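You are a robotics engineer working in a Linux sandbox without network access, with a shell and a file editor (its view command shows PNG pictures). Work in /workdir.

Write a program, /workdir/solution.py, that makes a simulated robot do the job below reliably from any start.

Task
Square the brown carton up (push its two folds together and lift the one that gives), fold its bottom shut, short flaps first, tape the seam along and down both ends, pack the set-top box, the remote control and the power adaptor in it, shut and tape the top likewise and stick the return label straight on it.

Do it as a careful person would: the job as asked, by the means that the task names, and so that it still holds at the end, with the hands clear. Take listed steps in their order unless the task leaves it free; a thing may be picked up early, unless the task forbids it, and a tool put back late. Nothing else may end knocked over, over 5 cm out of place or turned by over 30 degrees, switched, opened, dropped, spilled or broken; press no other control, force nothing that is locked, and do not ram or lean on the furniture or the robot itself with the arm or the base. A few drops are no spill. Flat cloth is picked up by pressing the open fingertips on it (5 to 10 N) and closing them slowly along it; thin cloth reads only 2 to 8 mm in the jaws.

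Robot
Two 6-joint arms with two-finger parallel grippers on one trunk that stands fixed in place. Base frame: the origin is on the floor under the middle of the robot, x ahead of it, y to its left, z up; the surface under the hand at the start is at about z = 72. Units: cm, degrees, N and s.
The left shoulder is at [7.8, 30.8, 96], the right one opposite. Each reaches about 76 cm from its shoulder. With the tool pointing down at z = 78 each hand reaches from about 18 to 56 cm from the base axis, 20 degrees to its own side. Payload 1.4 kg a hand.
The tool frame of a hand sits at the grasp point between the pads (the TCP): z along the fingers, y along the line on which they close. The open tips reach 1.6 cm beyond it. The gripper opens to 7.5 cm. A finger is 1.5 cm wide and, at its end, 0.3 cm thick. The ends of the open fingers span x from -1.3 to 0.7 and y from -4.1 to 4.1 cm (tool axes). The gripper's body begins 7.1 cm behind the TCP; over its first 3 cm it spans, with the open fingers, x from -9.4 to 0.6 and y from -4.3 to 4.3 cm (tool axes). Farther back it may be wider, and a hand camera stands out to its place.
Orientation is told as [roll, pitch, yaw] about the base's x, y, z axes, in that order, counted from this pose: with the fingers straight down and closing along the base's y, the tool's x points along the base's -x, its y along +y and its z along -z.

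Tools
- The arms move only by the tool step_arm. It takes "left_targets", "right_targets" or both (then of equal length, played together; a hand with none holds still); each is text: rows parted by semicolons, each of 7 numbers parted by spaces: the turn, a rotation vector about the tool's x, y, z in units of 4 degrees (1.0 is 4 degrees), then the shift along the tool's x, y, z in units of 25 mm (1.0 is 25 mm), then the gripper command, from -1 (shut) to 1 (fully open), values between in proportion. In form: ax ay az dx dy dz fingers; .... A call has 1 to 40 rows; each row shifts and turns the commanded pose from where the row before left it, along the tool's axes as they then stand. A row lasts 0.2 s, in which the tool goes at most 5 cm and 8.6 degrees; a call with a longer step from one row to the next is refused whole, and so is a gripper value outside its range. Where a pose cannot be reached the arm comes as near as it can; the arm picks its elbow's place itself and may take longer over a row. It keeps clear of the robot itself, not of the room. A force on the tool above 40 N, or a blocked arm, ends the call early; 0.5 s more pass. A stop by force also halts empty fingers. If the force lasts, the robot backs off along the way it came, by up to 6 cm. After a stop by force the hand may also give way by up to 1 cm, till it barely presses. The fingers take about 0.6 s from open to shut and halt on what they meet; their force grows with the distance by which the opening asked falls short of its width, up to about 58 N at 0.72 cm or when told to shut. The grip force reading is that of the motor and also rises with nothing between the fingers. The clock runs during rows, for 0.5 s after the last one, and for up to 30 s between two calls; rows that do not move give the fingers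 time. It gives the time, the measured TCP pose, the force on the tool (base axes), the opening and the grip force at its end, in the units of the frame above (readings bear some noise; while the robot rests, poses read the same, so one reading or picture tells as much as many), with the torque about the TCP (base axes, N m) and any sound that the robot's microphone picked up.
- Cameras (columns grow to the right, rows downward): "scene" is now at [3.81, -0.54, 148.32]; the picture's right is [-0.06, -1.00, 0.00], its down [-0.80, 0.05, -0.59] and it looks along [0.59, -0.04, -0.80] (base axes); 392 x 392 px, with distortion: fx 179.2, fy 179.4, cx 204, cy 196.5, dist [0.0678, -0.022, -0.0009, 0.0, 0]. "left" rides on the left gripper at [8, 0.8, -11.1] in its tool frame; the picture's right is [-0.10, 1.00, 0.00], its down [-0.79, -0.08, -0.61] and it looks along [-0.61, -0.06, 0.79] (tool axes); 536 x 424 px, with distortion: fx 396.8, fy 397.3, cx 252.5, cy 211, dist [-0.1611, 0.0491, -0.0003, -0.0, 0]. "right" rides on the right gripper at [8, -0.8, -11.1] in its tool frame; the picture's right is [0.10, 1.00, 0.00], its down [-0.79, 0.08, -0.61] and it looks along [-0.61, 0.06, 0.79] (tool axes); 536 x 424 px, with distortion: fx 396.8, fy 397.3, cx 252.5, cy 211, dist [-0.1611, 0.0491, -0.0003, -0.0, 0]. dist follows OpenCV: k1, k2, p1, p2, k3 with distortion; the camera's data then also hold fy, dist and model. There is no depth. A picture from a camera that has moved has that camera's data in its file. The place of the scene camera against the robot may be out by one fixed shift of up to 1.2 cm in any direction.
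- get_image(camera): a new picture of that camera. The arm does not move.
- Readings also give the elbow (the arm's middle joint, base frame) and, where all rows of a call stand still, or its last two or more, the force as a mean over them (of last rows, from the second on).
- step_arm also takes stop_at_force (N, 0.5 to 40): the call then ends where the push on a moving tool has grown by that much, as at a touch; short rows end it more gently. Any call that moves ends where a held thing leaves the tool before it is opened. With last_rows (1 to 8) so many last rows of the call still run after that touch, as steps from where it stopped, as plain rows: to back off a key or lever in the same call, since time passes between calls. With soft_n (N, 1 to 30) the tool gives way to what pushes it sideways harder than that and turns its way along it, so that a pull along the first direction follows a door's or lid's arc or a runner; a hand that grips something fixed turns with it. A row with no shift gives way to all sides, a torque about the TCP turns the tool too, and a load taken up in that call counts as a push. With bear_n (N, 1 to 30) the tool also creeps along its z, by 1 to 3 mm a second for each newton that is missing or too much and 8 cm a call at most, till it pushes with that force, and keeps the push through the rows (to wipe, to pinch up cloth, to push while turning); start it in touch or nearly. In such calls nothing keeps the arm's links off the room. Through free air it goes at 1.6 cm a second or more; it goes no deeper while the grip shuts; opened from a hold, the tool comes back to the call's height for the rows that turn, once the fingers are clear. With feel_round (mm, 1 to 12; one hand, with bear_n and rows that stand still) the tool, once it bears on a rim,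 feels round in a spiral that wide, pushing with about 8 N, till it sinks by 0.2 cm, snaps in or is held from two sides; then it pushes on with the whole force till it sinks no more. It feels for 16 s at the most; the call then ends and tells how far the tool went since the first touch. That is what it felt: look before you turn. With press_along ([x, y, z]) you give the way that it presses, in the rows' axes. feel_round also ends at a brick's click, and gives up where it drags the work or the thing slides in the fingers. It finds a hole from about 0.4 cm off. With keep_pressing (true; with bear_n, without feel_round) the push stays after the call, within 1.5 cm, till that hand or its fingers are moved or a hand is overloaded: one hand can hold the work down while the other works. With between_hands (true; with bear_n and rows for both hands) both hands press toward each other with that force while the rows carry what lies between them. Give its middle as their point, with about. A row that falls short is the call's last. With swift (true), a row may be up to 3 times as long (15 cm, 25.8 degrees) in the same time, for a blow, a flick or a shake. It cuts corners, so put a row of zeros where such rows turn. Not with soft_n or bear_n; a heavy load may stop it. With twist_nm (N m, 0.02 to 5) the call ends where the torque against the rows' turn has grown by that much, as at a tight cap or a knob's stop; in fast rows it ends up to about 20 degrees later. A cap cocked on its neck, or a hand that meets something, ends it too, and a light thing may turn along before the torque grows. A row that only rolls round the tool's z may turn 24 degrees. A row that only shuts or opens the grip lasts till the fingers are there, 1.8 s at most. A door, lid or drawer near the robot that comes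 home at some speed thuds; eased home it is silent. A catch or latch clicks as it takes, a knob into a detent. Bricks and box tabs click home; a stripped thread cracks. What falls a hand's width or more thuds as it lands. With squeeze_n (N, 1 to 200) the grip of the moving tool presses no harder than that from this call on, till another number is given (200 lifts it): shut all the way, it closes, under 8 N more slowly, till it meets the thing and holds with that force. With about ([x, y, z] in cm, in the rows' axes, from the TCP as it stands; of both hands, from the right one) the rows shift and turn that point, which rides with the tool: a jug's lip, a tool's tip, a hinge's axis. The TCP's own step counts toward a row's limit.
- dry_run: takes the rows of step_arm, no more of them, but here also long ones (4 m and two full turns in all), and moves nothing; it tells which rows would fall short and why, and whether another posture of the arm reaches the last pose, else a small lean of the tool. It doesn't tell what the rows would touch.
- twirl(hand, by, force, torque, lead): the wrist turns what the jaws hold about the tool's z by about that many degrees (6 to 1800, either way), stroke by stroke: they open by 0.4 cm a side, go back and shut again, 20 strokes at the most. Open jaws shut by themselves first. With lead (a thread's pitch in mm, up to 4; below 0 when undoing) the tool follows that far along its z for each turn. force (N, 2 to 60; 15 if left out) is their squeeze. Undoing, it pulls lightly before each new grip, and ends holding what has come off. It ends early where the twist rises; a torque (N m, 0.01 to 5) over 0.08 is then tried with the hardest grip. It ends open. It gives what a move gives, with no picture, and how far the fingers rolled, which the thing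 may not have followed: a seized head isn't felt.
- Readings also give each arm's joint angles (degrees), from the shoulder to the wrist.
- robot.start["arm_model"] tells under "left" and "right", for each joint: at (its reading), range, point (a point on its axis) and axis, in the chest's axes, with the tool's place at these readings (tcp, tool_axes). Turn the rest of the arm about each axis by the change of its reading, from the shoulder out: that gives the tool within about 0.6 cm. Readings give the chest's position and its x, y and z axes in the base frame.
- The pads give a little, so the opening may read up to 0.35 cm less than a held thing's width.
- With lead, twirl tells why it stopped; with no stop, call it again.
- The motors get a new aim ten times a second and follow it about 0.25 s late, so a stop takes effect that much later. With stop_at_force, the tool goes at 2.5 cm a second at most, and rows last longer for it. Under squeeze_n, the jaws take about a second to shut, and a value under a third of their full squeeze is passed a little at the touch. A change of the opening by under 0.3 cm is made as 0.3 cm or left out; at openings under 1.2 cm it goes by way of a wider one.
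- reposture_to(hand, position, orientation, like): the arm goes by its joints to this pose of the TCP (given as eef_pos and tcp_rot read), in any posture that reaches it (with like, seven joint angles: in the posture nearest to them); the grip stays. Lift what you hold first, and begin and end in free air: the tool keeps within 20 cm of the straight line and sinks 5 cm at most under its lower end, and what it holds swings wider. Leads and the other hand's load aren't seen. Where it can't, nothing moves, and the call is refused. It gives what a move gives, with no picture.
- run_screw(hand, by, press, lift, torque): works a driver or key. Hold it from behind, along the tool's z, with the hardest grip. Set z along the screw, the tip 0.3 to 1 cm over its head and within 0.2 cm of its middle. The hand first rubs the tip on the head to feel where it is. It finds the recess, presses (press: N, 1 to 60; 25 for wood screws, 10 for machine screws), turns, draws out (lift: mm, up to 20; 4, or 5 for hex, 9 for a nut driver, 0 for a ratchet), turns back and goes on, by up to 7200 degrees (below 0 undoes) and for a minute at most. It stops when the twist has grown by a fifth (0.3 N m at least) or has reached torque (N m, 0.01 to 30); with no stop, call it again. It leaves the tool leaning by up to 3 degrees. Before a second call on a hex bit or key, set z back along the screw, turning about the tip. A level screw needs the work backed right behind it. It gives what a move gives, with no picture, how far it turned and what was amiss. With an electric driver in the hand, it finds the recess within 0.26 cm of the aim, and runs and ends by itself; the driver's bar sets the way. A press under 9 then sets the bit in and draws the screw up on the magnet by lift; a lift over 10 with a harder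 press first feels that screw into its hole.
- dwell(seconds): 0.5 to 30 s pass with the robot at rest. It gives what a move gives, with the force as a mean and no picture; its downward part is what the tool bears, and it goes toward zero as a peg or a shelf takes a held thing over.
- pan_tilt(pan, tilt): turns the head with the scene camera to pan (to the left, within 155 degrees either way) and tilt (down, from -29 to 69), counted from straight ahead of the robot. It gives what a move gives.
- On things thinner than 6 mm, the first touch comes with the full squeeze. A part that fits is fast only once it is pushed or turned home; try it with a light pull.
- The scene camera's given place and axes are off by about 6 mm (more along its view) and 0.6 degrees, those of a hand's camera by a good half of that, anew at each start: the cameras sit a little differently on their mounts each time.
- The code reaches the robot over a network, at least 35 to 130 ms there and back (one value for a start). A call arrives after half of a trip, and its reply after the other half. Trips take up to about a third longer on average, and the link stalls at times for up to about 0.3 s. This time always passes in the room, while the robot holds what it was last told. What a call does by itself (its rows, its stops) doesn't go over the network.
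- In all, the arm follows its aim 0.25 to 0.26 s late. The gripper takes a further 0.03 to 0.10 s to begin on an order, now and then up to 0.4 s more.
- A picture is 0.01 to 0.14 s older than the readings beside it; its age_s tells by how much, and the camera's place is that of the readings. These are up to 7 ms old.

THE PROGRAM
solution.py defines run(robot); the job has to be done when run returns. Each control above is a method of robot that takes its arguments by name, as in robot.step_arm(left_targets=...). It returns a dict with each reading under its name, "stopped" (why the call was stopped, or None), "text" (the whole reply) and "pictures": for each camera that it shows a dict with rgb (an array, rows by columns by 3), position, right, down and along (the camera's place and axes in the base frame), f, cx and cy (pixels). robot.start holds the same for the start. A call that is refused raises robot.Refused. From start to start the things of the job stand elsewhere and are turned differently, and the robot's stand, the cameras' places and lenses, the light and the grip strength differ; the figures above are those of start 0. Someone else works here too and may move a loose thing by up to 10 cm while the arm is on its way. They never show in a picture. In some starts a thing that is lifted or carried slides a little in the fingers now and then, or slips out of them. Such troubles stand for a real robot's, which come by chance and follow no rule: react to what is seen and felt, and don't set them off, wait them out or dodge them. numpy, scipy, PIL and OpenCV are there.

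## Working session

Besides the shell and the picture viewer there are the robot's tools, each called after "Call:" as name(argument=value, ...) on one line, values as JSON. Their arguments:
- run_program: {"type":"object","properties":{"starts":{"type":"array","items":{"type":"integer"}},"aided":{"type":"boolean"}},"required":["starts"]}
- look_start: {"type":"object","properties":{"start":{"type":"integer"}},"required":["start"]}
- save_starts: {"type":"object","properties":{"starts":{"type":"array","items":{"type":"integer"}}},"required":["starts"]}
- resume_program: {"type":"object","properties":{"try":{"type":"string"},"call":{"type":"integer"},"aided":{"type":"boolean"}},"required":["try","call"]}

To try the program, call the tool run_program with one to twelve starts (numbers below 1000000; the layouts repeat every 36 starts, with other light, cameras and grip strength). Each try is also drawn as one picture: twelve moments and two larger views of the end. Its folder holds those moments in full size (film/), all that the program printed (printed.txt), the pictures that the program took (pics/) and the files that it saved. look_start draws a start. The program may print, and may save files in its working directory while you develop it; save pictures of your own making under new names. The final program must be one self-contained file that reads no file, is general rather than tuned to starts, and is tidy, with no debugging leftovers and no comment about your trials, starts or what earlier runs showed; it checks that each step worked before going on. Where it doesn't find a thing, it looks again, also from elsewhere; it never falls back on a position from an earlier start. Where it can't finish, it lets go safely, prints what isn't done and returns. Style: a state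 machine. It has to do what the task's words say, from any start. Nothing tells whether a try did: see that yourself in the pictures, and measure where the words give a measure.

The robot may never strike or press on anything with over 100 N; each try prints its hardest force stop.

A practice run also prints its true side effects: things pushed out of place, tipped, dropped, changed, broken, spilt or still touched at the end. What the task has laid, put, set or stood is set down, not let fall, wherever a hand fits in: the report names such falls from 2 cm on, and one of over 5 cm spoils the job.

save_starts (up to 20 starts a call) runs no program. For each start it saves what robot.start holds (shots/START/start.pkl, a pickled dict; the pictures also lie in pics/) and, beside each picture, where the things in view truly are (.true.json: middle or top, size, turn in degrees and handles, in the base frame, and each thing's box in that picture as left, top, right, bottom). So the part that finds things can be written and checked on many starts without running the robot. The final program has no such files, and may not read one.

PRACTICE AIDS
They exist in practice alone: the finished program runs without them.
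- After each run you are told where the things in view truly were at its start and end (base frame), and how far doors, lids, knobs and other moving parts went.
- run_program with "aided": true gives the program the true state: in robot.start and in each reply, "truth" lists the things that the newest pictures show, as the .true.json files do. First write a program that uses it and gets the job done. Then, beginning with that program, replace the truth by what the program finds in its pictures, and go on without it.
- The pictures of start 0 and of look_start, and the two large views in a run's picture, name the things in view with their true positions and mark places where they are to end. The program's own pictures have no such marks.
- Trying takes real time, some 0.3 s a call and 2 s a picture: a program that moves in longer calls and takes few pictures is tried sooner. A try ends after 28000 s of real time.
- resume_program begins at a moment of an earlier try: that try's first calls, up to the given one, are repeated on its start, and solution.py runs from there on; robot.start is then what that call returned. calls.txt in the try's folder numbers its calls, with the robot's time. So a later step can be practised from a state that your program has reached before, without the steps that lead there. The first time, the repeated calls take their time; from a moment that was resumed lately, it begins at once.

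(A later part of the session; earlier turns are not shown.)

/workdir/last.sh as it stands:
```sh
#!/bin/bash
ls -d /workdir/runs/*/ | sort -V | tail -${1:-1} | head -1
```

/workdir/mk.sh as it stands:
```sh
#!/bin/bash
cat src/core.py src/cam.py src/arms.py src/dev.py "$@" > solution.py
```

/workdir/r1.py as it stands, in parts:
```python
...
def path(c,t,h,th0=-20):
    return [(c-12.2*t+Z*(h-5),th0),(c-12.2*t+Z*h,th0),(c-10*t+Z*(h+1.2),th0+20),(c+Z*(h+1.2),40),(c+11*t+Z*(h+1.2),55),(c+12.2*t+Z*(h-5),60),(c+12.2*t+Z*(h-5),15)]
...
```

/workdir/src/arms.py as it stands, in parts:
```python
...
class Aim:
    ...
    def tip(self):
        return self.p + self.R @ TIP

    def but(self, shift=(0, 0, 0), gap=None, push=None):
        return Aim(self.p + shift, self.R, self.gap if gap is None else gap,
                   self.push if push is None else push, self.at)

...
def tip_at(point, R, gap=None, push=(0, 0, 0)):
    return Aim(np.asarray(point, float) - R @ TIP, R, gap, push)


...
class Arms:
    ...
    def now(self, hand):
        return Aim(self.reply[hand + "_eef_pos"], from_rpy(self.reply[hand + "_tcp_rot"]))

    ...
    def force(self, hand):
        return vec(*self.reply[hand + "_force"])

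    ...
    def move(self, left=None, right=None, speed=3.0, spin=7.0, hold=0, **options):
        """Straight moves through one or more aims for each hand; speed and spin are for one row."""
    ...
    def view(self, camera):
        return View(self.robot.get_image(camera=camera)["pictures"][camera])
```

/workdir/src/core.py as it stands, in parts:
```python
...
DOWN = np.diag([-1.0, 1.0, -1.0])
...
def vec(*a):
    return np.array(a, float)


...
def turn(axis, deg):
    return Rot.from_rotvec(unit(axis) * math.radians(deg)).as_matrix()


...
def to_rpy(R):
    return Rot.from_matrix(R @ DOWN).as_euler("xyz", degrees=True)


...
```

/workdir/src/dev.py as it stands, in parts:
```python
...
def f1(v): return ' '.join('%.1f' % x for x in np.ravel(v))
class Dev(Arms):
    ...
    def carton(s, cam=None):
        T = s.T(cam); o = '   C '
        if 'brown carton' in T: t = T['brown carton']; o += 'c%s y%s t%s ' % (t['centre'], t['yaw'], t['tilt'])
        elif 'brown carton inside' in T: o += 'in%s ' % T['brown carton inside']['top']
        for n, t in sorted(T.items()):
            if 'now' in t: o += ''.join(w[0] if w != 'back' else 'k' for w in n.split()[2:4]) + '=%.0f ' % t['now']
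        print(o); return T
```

```bash
cd /workdir; cat > tipcrop.py <<'E'
import sys,cv2,numpy as np,os
ims=[]
for f in sys.argv[2:]:
    im=cv2.imread(f)[::-1,::-1];im=im[190:350,200:370];im=cv2.resize(im,None,fx=1.8,fy=1.8,interpolation=cv2.INTER_CUBIC)
    im=(255*(im/255.)**0.7).astype(np.uint8);cv2.putText(im,os.path.basename(f)[:-4],(4,14),0,0.5,(0,255,255),1);ims.append(im)
c=int(sys.argv[1])
while len(ims)%c: ims.append(ims[0]*0)
cv2.imwrite('v/a.png',np.vstack([np.hstack(ims[i:i+c]) for i in range(0,len(ims),c)]))
E
R=$(./last.sh); python3 tipcrop.py 6 $(ls $R/pics/*_left.png | tail -n +2) $(ls $R/pics/*_right.png | tail -n +2)
```

```text
(no output)
```

View /workdir/v/a.png

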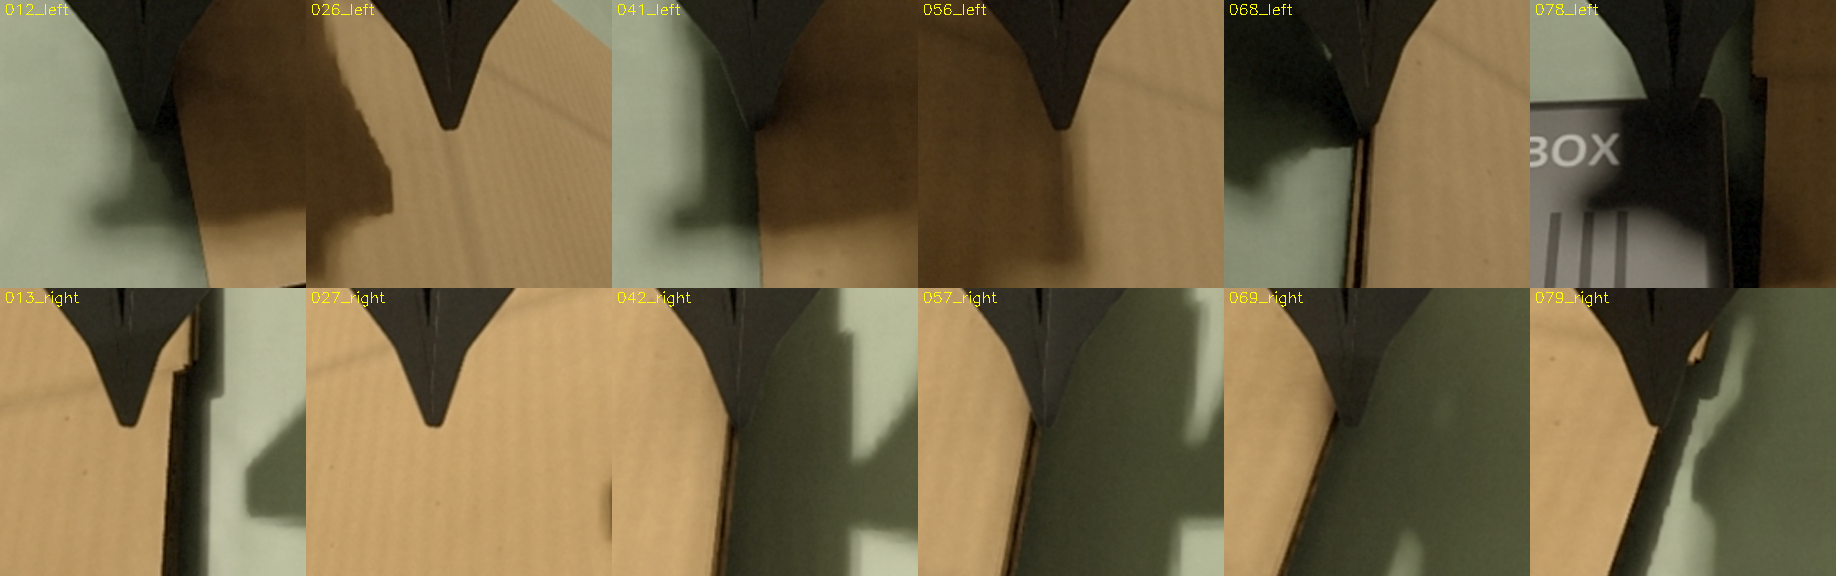

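```bash
cd /workdir; cat > ex/e3.py <<'E'
def lw(d):
    T = d.T(); t = T['brown carton left wall']['now'] if 'brown carton left wall' in T else 180 - T['brown carton back wall']['now']
    return t, T['brown carton']['tilt'] if 'brown carton' in T else -1
def run(robot):
    d = Dev(robot)
    for tl, tr, dn in ((48, 0, 3), (48, 12, 3), (40, 0, 3), (30, 0, 3), (56, 0, 3), (48, 0, 8), (48, -6, 0), (20, 0, 3)):
        T = d.T('scene'); c = vec(*T['brown carton left wall']['centre']); yaw = T['brown carton inside']['yaw']; u = turn(Z, yaw) @ X
        c = c + 3.5 * u; c[2] = 72.0
        RL = turn(Z, yaw + 90) @ turn(X, -tl) @ DOWN; RR = turn(Z, yaw + 90) @ turn(X, tr) @ DOWN
        up = [tip_at(c - 12.3 * u + 4 * Z, RL, 0), tip_at(c + 28 * u + 4 * Z, RR, 0)]
        d.move(*up)
        d.move(up[0].but(-4 * Z, push=-2 * Z), up[1].but(-4 * Z, push=-1 * Z), speed=1)
        zl = d.now('left').tip[2] - 72; o = ''
        for F in (3, 7, 10, 13, 16, 20):
            d.move(tip_at(c - 11.3 * u + zl * Z, RL, push=F * u - dn * Z), tip_at(c + 26.3 * u + (0 if F < 5 else 2.5) * Z, RR, push=-F * u), speed=0.7, hold=1)
            f = lambda h: f1(np.r_[(d.now(h).tip - c) @ u, d.now(h).tip[2], to_rpy(d.now(h).R)[0], d.force(h) @ u, d.force(h)[2]])
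            if lw(d)[0] > 5 or d.reply['stopped']: break
        print((tl, tr, dn), 'z0 %.1f' % zl, F, 'L', f('left'), '| R', f('right'), lw(d))
        d.view('left'); d.view('right')
        d.move([d.aim['left'].but(push=(0, 0, 0)), up[0].but(-3 * Z), up[0]], [d.aim['right'].but(-2 * Z, push=(0, 0, 0)), up[1].but(-3.5 * Z), up[1]], speed=1)
    d.carton()
E
./mk.sh ex/e3.py
```

```text
(no output)
```

Call:
run_program(starts=[0], aided=true)

```text
start 0: the program ran to its end; ended at 111 s after 96 calls; force stops 0; side effects: none; picture: runs/014_start0/film.png
truly, at the start (base frame, cm): brown carton middle [39.0, -19.2, 72.2], turned -83.0 degrees; set-top box middle [38.2, 1.4, 73.4], turned -180.0 degrees; brown carton inside top [34.8, -19.7, 79.8], turned -83.0 degrees; remote control middle [46.2, 11.0, 73.0], turned 36.0 degrees; power adaptor middle [52.3, -1.2, 73.5], turned 46.0 degrees; return label middle [67.7, 4.7, 79.5], turned -96.0 degrees; brown carton left bottom flap middle [30.4, -16.7, 72.8], turned to 0.0 degrees (shut 90.0, open 0.0); brown carton left wall middle [38.6, -15.8, 72.8], turned to 2.0 degrees (shut 90.0, open 0.0); brown carton front bottom flap middle [30.4, -20.2, 72.2], turned to 0.0 degrees (shut 90.0, open 0.0); brown carton left top flap middle [46.8, -14.8, 72.8], turned to 0.0 degrees (shut 90.0, open 0.0); brown carton back bottom flap middle [32.1, -35.1, 73.1], turned to 0.0 degrees (shut 90.0, open 0.0); brown carton front top flap middle [47.6, -18.3, 72.2], turned to 0.0 degrees (shut 90.0, open 0.0); brown carton back wall middle [40.7, -34.1, 73.1], turned to 178.0 degrees (shut 90.0, open 0.0); brown carton back top flap middle [49.3, -33.2, 73.1], turned to 0.0 degrees (shut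 90.0, open 0.0); blue tape gun middle [52.7, -55.8, 74.9], turned 0.0 degrees
truly, at the end (base frame, cm): set-top box middle [39.4, 8.6, 73.4], turned 178.0 degrees; brown carton inside top [31.8, -5.4, 79.8], turned -91.0 degrees; remote control middle [46.0, 14.4, 73.0], turned 9.0 degrees; power adaptor middle [53.4, 0.2, 73.5], turned 31.0 degrees; return label middle [67.7, 4.7, 79.5], turned -96.0 degrees; brown carton left wall middle [36.1, -1.9, 72.8], turned to 2.0 degrees (shut 90.0, open 0.0); brown carton right wall middle [35.8, -24.0, 72.4], turned to 2.0 degrees (shut 90.0, open 0.0); brown carton left bottom flap middle [27.8, -1.9, 72.8], turned to 0.0 degrees (shut 90.0, open 0.0); brown carton left top flap middle [44.3, -2.0, 72.8], turned to 0.0 degrees (shut 90.0, open 0.0); brown carton right bottom flap middle [27.6, -23.9, 72.4], turned to 0.0 degrees (shut 90.0, open 0.0); brown carton back wall middle [35.9, -20.4, 73.1], turned to 178.0 degrees (shut 90.0, open 0.0); brown carton front bottom flap middle [27.4, -5.4, 72.2], turned to -0.0 degrees (shut 90.0, open 0.0); brown carton front top flap middle [44.7, -5.6, 72.2], turned to 0.0 degrees (shut 90.0, open 0.0); brown carton back bottom flap middle [27.2, -20.4, 73.1], turned to 0.1 degrees (shut 90.0, open 0.0); brown carton back top flap middle [44.5, -20.5, 73.1], turned to 0.1 degrees (shut 90.0, open 0.0); blue tape gun middle [52.7, -55.8, 74.9], turned 0.0 degrees
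truly, parts that move: brown carton left bottom flap turns from 90 (shut) to 0 (open) degrees: 0 at the start, 0 to 0 on the way, 0 at the end; brown carton left wall turns from 90 (shut) to 0 (open) degrees: 2 at the start, 2 to 2 on the way, 2 at the end; brown carton front bottom flap turns from 90 (shut) to 0 (open) degrees: 0 at the start, 0 to 0 on the way, -0 at the end; brown carton left top flap turns from 90 (shut) to 0 (open) degrees: 0 at the start, 0 to 0 on the way, 0 at the end; brown carton back bottom flap turns from 90 (shut) to 0 (open) degrees: 0 at the start, 0 to 0.1 on the way, 0.1 at the end; brown carton front top flap turns from 90 (shut) to 0 (open) degrees: 0 at the start, 0 to 0 on the way, 0 at the end; brown carton back wall turns from 90 (shut) to 0 (open) degrees: 178 at the start, 178 to 178 on the way, 178 at the end; brown carton back top flap turns from 90 (shut) to 0 (open) degrees: 0 at the start, 0 to 0.1 on the way, 0.1 at the end
(48, 0, 3) z0 0.8 20 L -5.3 78.2 -60.0 0.2 -2.3 | R 15.0 75.7 22.4 1.1 -0.5 (2.0, 0)
(48, 12, 3) z0 1.8 20 L -5.5 78.6 -59.0 -0.8 -0.6 | R 15.4 77.5 34.3 1.4 -0.5 (2.0, 0)
(40, 0, 3) z0 2.2 20 L -4.9 79.0 -53.1 -0.8 -1.4 | R 16.4 75.7 20.5 1.2 -1.3 (2.0, -1)
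(30, 0, 3) z0 2.3 20 L -3.2 79.7 -47.3 -0.7 -0.9 | R 16.7 75.7 20.4 0.6 -1.0 (2.0, -1)
(56, 0, 3) z0 2.0 20 L -7.8 76.1 -61.0 -0.9 -2.0 | R 16.9 75.7 20.1 0.7 -0.6 (2.0, -1)
(48, 0, 8) z0 2.0 20 L -7.6 75.4 -52.8 -0.7 0.0 | R 17.3 75.7 19.7 0.3 -1.0 (2.0, 0)
(48, -6, 0) z0 2.0 20 L -6.4 78.4 -59.4 -0.5 -2.0 | R 17.5 75.0 13.8 0.5 -1.4 (2.0, 0)
(20, 0, 3) z0 1.4 20 L -2.0 78.1 -39.5 1.2 -2.5 | R 17.2 75.8 20.6 1.8 -1.2 (2.0, 0)
   C in[31.8, -5.4, 79.8] kb=0 kt=0 kw=178 fb=-0 ft=0 lb=0 lt=0 lw=2
```

```bash
cd /workdir; R=$(./last.sh); sed -i 's/im\[190:350,200:370\]/im[220:340,230:340]/; s/fx=1.8,fy=1.8/fx=2,fy=2/' tipcrop.py; python3 tipcrop.py 8 $(ls $R/pics/*_left.png | tail -n +2) $(ls $R/pics/*_right.png | tail -n +2)
```

```text
(no output)
```

View /workdir/v/a.png

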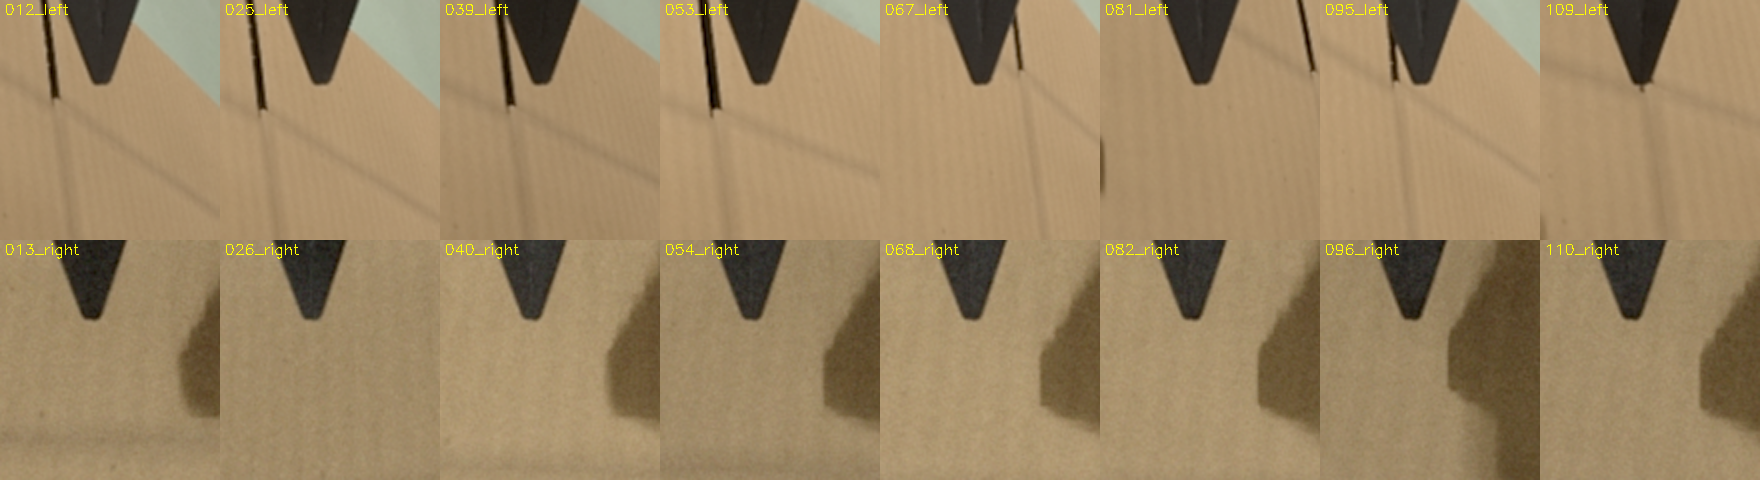

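```bash
cd /workdir && ls && cat src/core.py src/cam.py src/arms.py src/dev.py && cat mk.sh && cat ex/e3.py
```

```text
crop.py
ex
g1.py
id.py
kin0.py
last.sh
lay.py
mk.sh
mont.py
off.py
pics
r1.py
runs
shots
solution.py
src
start0
summ.py
t_ik.py
tipcrop.py
v
import math
import numpy as np
import cv2
from scipy.spatial.transform import Rotation as Rot

X, Y, Z = np.eye(3)
DOWN = np.diag([-1.0, 1.0, -1.0])
SIDE = {"left": 1.0, "right": -1.0}
LIMITS = np.array([[-148, 173], [-88, 118], [2, 175], [-88, 88], [2, 178], [-118, 118]], float)


def vec(*a):
    return np.array(a, float)


def unit(v):
    v = np.asarray(v, float)
    return v / (np.linalg.norm(v) + 1e-12)


def norm(v):
    return float(np.linalg.norm(v))


def turn(axis, deg):
    return Rot.from_rotvec(unit(axis) * math.radians(deg)).as_matrix()


def rotvec(R):
    return np.degrees(Rot.from_matrix(R).as_rotvec())


def from_rotvec(v):
    return Rot.from_rotvec(np.radians(v)).as_matrix()


def from_rpy(rpy):
    return Rot.from_euler("xyz", rpy, degrees=True).as_matrix() @ DOWN


def to_rpy(R):
    return Rot.from_matrix(R @ DOWN).as_euler("xyz", degrees=True)


def axes(z, x):
    """Tool frame with the fingers along z and the camera side towards x."""
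    z = unit(z)
    x = unit(np.asarray(x, float) - np.dot(x, z) * z)
    return np.column_stack([x, np.cross(z, x), z])


def wrap(a, period=360.0):
    return (a + period / 2) % period - period / 2


MIRROR = np.diag([1.0, -1.0, 1.0])
TOOL_ZERO = np.array([[1.0, 0, 0], [0, 0, 1], [0, -1, 0]])
FOREARM = math.hypot(6.0, 24.5)
FOREARM_BEND = math.degrees(math.atan2(6.0, 24.5))


def solve_arm(hand, p, R):
    """Joint angles of a pose and their least margin to a limit in degrees (below 0: out of reach)."""
    if hand == "left":
        p, R = MIRROR @ p, MIRROR @ R @ MIRROR
    w = p - 16.63 * R[:, 2] - 4.4 * R[:, 0] - vec(6, -30, 96)
    q1 = math.atan2(w[1], w[0])
    c, s = math.cos(q1), math.sin(q1)
    M = np.array([[c, s, 0], [-s, c, 0], [0, 0, 1]]) @ R @ TOOL_ZERO.T
    q6 = math.acos(max(-1.0, min(1.0, M[1, 1])))
    pitch = math.atan2(M[0, 1], M[2, 1])
    q7 = math.atan2(M[1, 0], -M[1, 2])
    r = math.hypot(w[0], w[1]) - 2.0 - 7.4 * math.sin(pitch)
    h = w[2] - 7.4 * math.cos(pitch)
    d = math.hypot(r, h)
    cosine = (d * d - 26.4 ** 2 - FOREARM ** 2) / (2 * 26.4 * FOREARM)
    bend = math.acos(max(-1.0, min(1.0, cosine)))
    q2 = math.atan2(r, h) - math.atan2(FOREARM * math.sin(bend), 26.4 + FOREARM * math.cos(bend))
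    q4 = math.degrees(bend) + FOREARM_BEND
    q2 = math.degrees(q2)
    q = vec(math.degrees(q1), q2, q4, wrap(math.degrees(pitch) - q2 - q4), math.degrees(q6), math.degrees(q7))
    margin = min(np.min(q - LIMITS[:, 0]), np.min(LIMITS[:, 1] - q), 6.0 * (26.4 + FOREARM - d))
    return q, float(margin)


def arm_pose(hand, q):
    """Pose of the TCP at these joint angles."""
    q1, q2, q4, q5, q6, q7 = q
    pitch = q2 + q4 + q5
    w = (2.0 * X + turn(Y, q2) @ vec(0, 0, 26.4) + turn(Y, q2 + q4) @ vec(-6, 0, 24.5)
         + turn(Y, pitch) @ vec(0, 0, 7.4))
    R = turn(Z, q1) @ turn(Y, pitch) @ turn(X, q6) @ turn(Y, q7) @ TOOL_ZERO
    p = vec(6, -30, 96) + turn(Z, q1) @ w + 16.63 * R[:, 2] + 4.4 * R[:, 0]
    return (MIRROR @ p, MIRROR @ R @ MIRROR) if hand == "left" else (p, R)


def jacobian(hand, q):
    """Shift (cm) and turn (degrees) of the TCP for each degree of each joint."""
    p, R = arm_pose(hand, q)
    moved = [arm_pose(hand, q + 0.01 * e) for e in np.eye(6)]
    return np.array([np.r_[p2 - p, rotvec(R2 @ R.T)] for p2, R2 in moved]).T / 0.01


class View:
    """A picture with its camera."""

    def __init__(self, pic):
        self.rgb = np.asarray(pic["rgb"])
        self.at = np.asarray(pic["position"], float)
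        u, _, vt = np.linalg.svd(np.column_stack([pic["right"], pic["down"], pic["along"]]))
        self.R = u @ vt
        self.K = np.array([[pic["f"], 0, pic["cx"]], [0, pic.get("fy", pic["f"]), pic["cy"]], [0, 0, 1.0]])
        self.dist = np.asarray(pic.get("dist", np.zeros(5)), float)

    def project(self, pts):
        c = (np.asarray(pts, float) - self.at) @ self.R
        depth = np.maximum(c[..., 2], 1e-3)
        x, y = np.clip(c[..., 0] / depth, -1.6, 1.6), np.clip(c[..., 1] / depth, -1.6, 1.6)
        k1, k2, p1, p2 = self.dist[:4]
        r2 = x * x + y * y
        g = 1 + k1 * r2 + k2 * r2 * r2
        u = x * g + 2 * p1 * x * y + p2 * (r2 + 2 * x * x)
        v = y * g + p1 * (r2 + 2 * y * y) + 2 * p2 * x * y
        return np.stack([self.K[0, 0] * u + self.K[0, 2], self.K[1, 1] * v + self.K[1, 2]], -1)

    def rays(self, px):
        n = cv2.undistortPoints(np.asarray(px, float).reshape(-1, 1, 2), self.K, self.dist).reshape(-1, 2)
        d = np.c_[n, np.ones(len(n))] @ self.R.T
        return d / np.linalg.norm(d, axis=1, keepdims=True)

    def on_level(self, px, z):
        d = self.rays(px)
        return self.at + d * ((z - self.at[2]) / d[:, 2:3])

    def plane(self, origin, u, v, size, step, image=None):
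        """The picture laid onto a plane: pixel (row, col) lies at origin + step * (col * u + row * v)."""
        rows, cols = np.mgrid[0:int(size[1] / step), 0:int(size[0] / step)]
        px = self.project(origin + step * (cols[..., None] * u + rows[..., None] * v)).astype(np.float32)
        return cv2.remap(self.rgb if image is None else image, px[..., 0], px[..., 1], cv2.INTER_LINEAR)


TIP = vec(-0.3, 0, 1.6)
STIFFNESS = vec(78, 78, 78, 10, 10, 10)
FRICTION_LAG = vec(0.25, 0.7, 0.5, 0.45, 0.45, 0.4)
SAFE_LOW, SAFE_HIGH = LIMITS[:, 0] + vec(1, 1, 16, 0.7, 3, 1), LIMITS[:, 1] - vec(1, 1, 1, 0.7, 3, 1)


class Trouble(Exception):
    """A step did not come out as it should."""


class Aim:
    """A pose for the TCP, the opening of the jaws (cm) and the push (N) to give at a point of the tool."""

    def __init__(self, p, R, gap=None, push=(0, 0, 0), at=TIP):
        self.p, self.R, self.gap = np.asarray(p, float), R, gap
        self.push, self.at = np.asarray(push, float), np.asarray(at, float)

    @property
    def tip(self):
        return self.p + self.R @ TIP

    def but(self, shift=(0, 0, 0), gap=None, push=None):
        return Aim(self.p + shift, self.R, self.gap if gap is None else gap,
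                   self.push if push is None else push, self.at)

    def towards(self, other, s):
        R = self.R @ from_rotvec(s * rotvec(self.R.T @ other.R))
        p = (1 - s) * (self.p + self.R @ other.at) + s * (other.p + other.R @ other.at) - R @ other.at
        return Aim(p, R, other.gap, (1 - s) * self.push + s * other.push, other.at)


def tip_at(point, R, gap=None, push=(0, 0, 0)):
    return Aim(np.asarray(point, float) - R @ TIP, R, gap, push)


def margin(hand, aim):
    return solve_arm(hand, aim.p, aim.R)[1]


class Arms:
    """Moves the two soft arms: leads the joints' friction and bends the command to give a wanted push."""

    def __init__(self, robot):
        self.robot, self.reply = robot, robot.start
        self.sent, self.aim, self.lead, self.trim, self.last_q, self.gap = {}, {}, {}, {}, {}, {}
        for hand in SIDE:
            self.gap[hand] = min(7.5, self.opening(hand))
            self.trim[hand] = np.zeros(6)
            self.resync(hand)

    def now(self, hand):
        return Aim(self.reply[hand + "_eef_pos"], from_rpy(self.reply[hand + "_tcp_rot"]))

    def opening(self, hand):
        return float(self.reply[hand + "_opening"])

    def force(self, hand):
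        return vec(*self.reply[hand + "_force"])

    def resync(self, hand):
        here = self.now(hand)
        self.sent[hand], self.aim[hand] = (here.p, here.R), here
        self.last_q[hand] = solve_arm(hand, here.p, here.R)[0]
        self.lead[hand] = np.zeros(6)

    def command(self, hand, aim):
        q = np.clip(solve_arm(hand, aim.p, aim.R)[0], SAFE_LOW, SAFE_HIGH)
        self.lead[hand] = np.clip(self.lead[hand] + 2.0 * (q - self.last_q[hand]), -FRICTION_LAG, FRICTION_LAG)
        self.last_q[hand] = q
        bend = 0.0
        if aim.push.any():
            wrench = np.r_[aim.push * 0.01 * 180 / math.pi, np.cross(aim.R @ aim.at * 0.01, aim.push)]
            bend = np.degrees(jacobian(hand, q).T @ wrench / STIFFNESS)
        return arm_pose(hand, np.clip(q + self.lead[hand] + self.trim[hand] + bend, SAFE_LOW, SAFE_HIGH))

    def play(self, steps, **options):
        """Runs equally long lists of aims; False if the robot stopped early."""
        rows = {hand: [] for hand in steps}
        for aims in zip(*steps.values()):
            goal = {hand: self.command(hand, aim) for hand, aim in zip(steps, aims)}
            parts = max(math.ceil(max(norm(p - self.sent[hand][0]) / 4.8,
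                                      norm(rotvec(self.sent[hand][1].T @ R)) / 8.3, 0.1))
                        for hand, (p, R) in goal.items())
            for hand, aim in zip(steps, aims):
                (p0, R0), (p, R) = self.sent[hand], goal[hand]
                if aim.gap is not None:
                    self.gap[hand] = aim.gap
                spin = rotvec(R0.T @ R) / parts
                for k in range(parts):
                    shift = (R0 @ from_rotvec(spin * k)).T @ (p - p0) / parts
                    rows[hand].append(" ".join("%.5f" % v for v in (*spin / 4, *shift / 2.5, self.gap[hand] / 3.75 - 1)))
                self.sent[hand], self.aim[hand] = (p, R), aim
        for first in range(0, len(next(iter(rows.values()))), 40):
            targets = {hand + "_targets": "; ".join(r[first:first + 40]) for hand, r in rows.items()}
            self.reply = self.robot.step_arm(**targets, **options)
            if self.reply["stopped"] or "out of reach" in self.reply["text"]:
                for hand in steps:
                    self.resync(hand)
                return False
        return True

    def move(self, left=None, right=None, speed=3.0, spin=7.0, hold=0, **options):
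        """Straight moves through one or more aims for each hand; speed and spin are for one row."""
        ways = {h: w if isinstance(w, list) else [w] for h, w in (("left", left), ("right", right)) if w is not None}
        steps = {hand: [] for hand in ways}
        before = {hand: self.aim[hand] for hand in ways}
        for aims in zip(*ways.values()):
            count = max(math.ceil(max(norm(aim.p - before[hand].p) / speed,
                                      norm(rotvec(before[hand].R.T @ aim.R)) / spin,
                                      norm(aim.push - before[hand].push) / 3.0, 0.1))
                        for hand, aim in zip(ways, aims))
            for hand, aim in zip(ways, aims):
                steps[hand] += [before[hand].towards(aim, k / count) for k in range(1, count + 1)]
                before[hand] = aim
        return self.play({hand: s + s[-1:] * hold for hand, s in steps.items()}, **options)

    def swing(self, left=None, right=None, speed=4.0):
        """A move by the joints, through free air."""
        ends = {h: (solve_arm(h, self.aim[h].p, self.aim[h].R)[0], solve_arm(h, a.p, a.R)[0], a)
                for h, a in (("left", left), ("right", right)) if a is not None}
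        count = 1
        for hand, (q0, q1, _) in ends.items():
            poses = [arm_pose(hand, q0 + (q1 - q0) * k / 10) for k in range(11)]
            for (p0, R0), (p1, R1) in zip(poses, poses[1:]):
                count = max(count, math.ceil(10 * max(norm(p1 - p0), norm(rotvec(R0.T @ R1)) / 1.9) / speed))
        return self.play({hand: [Aim(*arm_pose(hand, q0 + (q1 - q0) * k / count), aim.gap, aim.push * k / count, aim.at)
                                 for k in range(1, count + 1)] for hand, (q0, q1, aim) in ends.items()})

    def settle(self, *hands, tolerance=0.2, tries=3):
        """Corrects what is left between the aims and the measured poses, in free air."""
        for _ in range(tries):
            off = [h for h in hands if norm(self.now(h).tip - self.aim[h].tip) > tolerance]
            if not off:
                return
            for hand in off:
                here = self.now(hand)
                error = np.clip(self.last_q[hand] - solve_arm(hand, here.p, here.R)[0], -3, 3)
                wanted = np.where(np.abs(error) > 0.12, np.sign(error) * FRICTION_LAG, self.lead[hand])
                turned = np.abs(wanted - self.lead[hand]) > FRICTION_LAG
                self.trim[hand] = np.clip(self.trim[hand] + np.where(turned, 0.6, 0.9) * error, -4, 4)
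                self.lead[hand] = np.where(turned, 0.6 * wanted, self.lead[hand])
            self.play({hand: [self.aim[hand]] for hand in off})

    def grip(self, hand, gap, **options):
        return self.play({hand: [self.aim[hand].but(gap=gap)] * 4}, **options)

    def view(self, camera):
        return View(self.robot.get_image(camera=camera)["pictures"][camera])
import pickle
np.set_printoptions(precision=2, suppress=True, linewidth=200)
CAM_AT = {"left": vec(8, 0.8, -11.1), "right": vec(8, -0.8, -11.1)}
CAM_AX = {"left": np.array([[-0.0977, 0.9952, 0.0], [-0.7887, -0.0774, -0.61], [-0.607, -0.0596, 0.7925]]).T,
          "right": np.array([[0.0977, 0.9952, 0.0], [-0.7887, 0.0774, -0.61], [-0.607, 0.0596, 0.7925]]).T}
def f1(v): return ' '.join('%.1f' % x for x in np.ravel(v))
class Dev(Arms):
    log = []
    def play(s, steps, **o):
        ok = Arms.play(s, steps, **o)
        if not ok: print('STOP', s.reply['stopped'], [l for l in s.reply['text'].split('\n') if 'out of reach' in l])
        if 'sound' in s.reply['text'] or 'hear' in s.reply['text']: print([l for l in s.reply['text'].split('\n') if 'sound' in l or 'hear' in l])
        for h in steps:
            n = s.now(h); s.log.append((h, solve_arm(h, *s.sent[h])[0], solve_arm(h, n.p, n.R)[0], s.reply[h + '_force'], s.reply[h + '_ft_torque']))
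        return ok
    def save(s): pickle.dump(s.log, open('log.pkl', 'wb'))
    def show(s, *hs):
        for h in hs or SIDE:
            n, a = s.now(h), s.aim[h]
            print('t%.0f %s tip[%s] e[%s] r[%s] F[%s] o%.2f m%.0f' % (s.reply['t'], h[0].upper(), f1(n.tip), f1(n.tip - a.tip), f1(rotvec(n.R @ a.R.T)), f1(s.force(h)), s.opening(h), margin(h, a)))
    def look(s, h, at, target, cost=0.3, gap=None):
        at = np.asarray(at, float); al = unit(np.asarray(target, float) - at); best = None
        for roll in range(-90, 91, 10):
            rt = unit(np.cross(Z, al)) if abs(al[2]) < 0.999 else Y
            C = turn(al, roll) @ np.column_stack([rt, np.cross(al, rt), al])
            R = C @ CAM_AX[h].T; p = at - R @ CAM_AT[h]
            m = min(solve_arm(h, p, R)[1], 15) - abs(roll) * cost
            if best is None or m > best[0]: best = (m, p, R)
        if solve_arm(h, best[1], best[2])[1] < 1: print('look unreachable', at)
        return Aim(best[1], best[2], gap)
    def T(s, cam=None):
        r = s.robot.get_image(camera=cam) if cam else s.reply
        return {t['name']: t for t in r.get('truth', [])}
    def carton(s, cam=None):
        T = s.T(cam); o = '   C '
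        if 'brown carton' in T: t = T['brown carton']; o += 'c%s y%s t%s ' % (t['centre'], t['yaw'], t['tilt'])
        elif 'brown carton inside' in T: o += 'in%s ' % T['brown carton inside']['top']
        for n, t in sorted(T.items()):
            if 'now' in t: o += ''.join(w[0] if w != 'back' else 'k' for w in n.split()[2:4]) + '=%.0f ' % t['now']
        print(o); return T
#!/bin/bash
cat src/core.py src/cam.py src/arms.py src/dev.py "$@" > solution.py
def lw(d):
    T = d.T(); t = T['brown carton left wall']['now'] if 'brown carton left wall' in T else 180 - T['brown carton back wall']['now']
    return t, T['brown carton']['tilt'] if 'brown carton' in T else -1
def run(robot):
    d = Dev(robot)
    for tl, tr, dn in ((48, 0, 3), (48, 12, 3), (40, 0, 3), (30, 0, 3), (56, 0, 3), (48, 0, 8), (48, -6, 0), (20, 0, 3)):
        T = d.T('scene'); c = vec(*T['brown carton left wall']['centre']); yaw = T['brown carton inside']['yaw']; u = turn(Z, yaw) @ X
        c = c + 3.5 * u; c[2] = 72.0
        RL = turn(Z, yaw + 90) @ turn(X, -tl) @ DOWN; RR = turn(Z, yaw + 90) @ turn(X, tr) @ DOWN
        up = [tip_at(c - 12.3 * u + 4 * Z, RL, 0), tip_at(c + 28 * u + 4 * Z, RR, 0)]
        d.move(*up)
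        d.move(up[0].but(-4 * Z, push=-2 * Z), up[1].but(-4 * Z, push=-1 * Z), speed=1)
        zl = d.now('left').tip[2] - 72; o = ''
        for F in (3, 7, 10, 13, 16, 20):
            d.move(tip_at(c - 11.3 * u + zl * Z, RL, push=F * u - dn * Z), tip_at(c + 26.3 * u + (0 if F < 5 else 2.5) * Z, RR, push=-F * u), speed=0.7, hold=1)
            f = lambda h: f1(np.r_[(d.now(h).tip - c) @ u, d.now(h).tip[2], to_rpy(d.now(h).R)[0], d.force(h) @ u, d.force(h)[2]])
            if lw(d)[0] > 5 or d.reply['stopped']: break
        print((tl, tr, dn), 'z0 %.1f' % zl, F, 'L', f('left'), '| R', f('right'), lw(d))
        d.view('left'); d.view('right')
        d.move([d.aim['left'].but(push=(0, 0, 0)), up[0].but(-3 * Z), up[0]], [d.aim['right'].but(-2 * Z, push=(0, 0, 0)), up[1].but(-3.5 * Z), up[1]], speed=1)
    d.carton()
```

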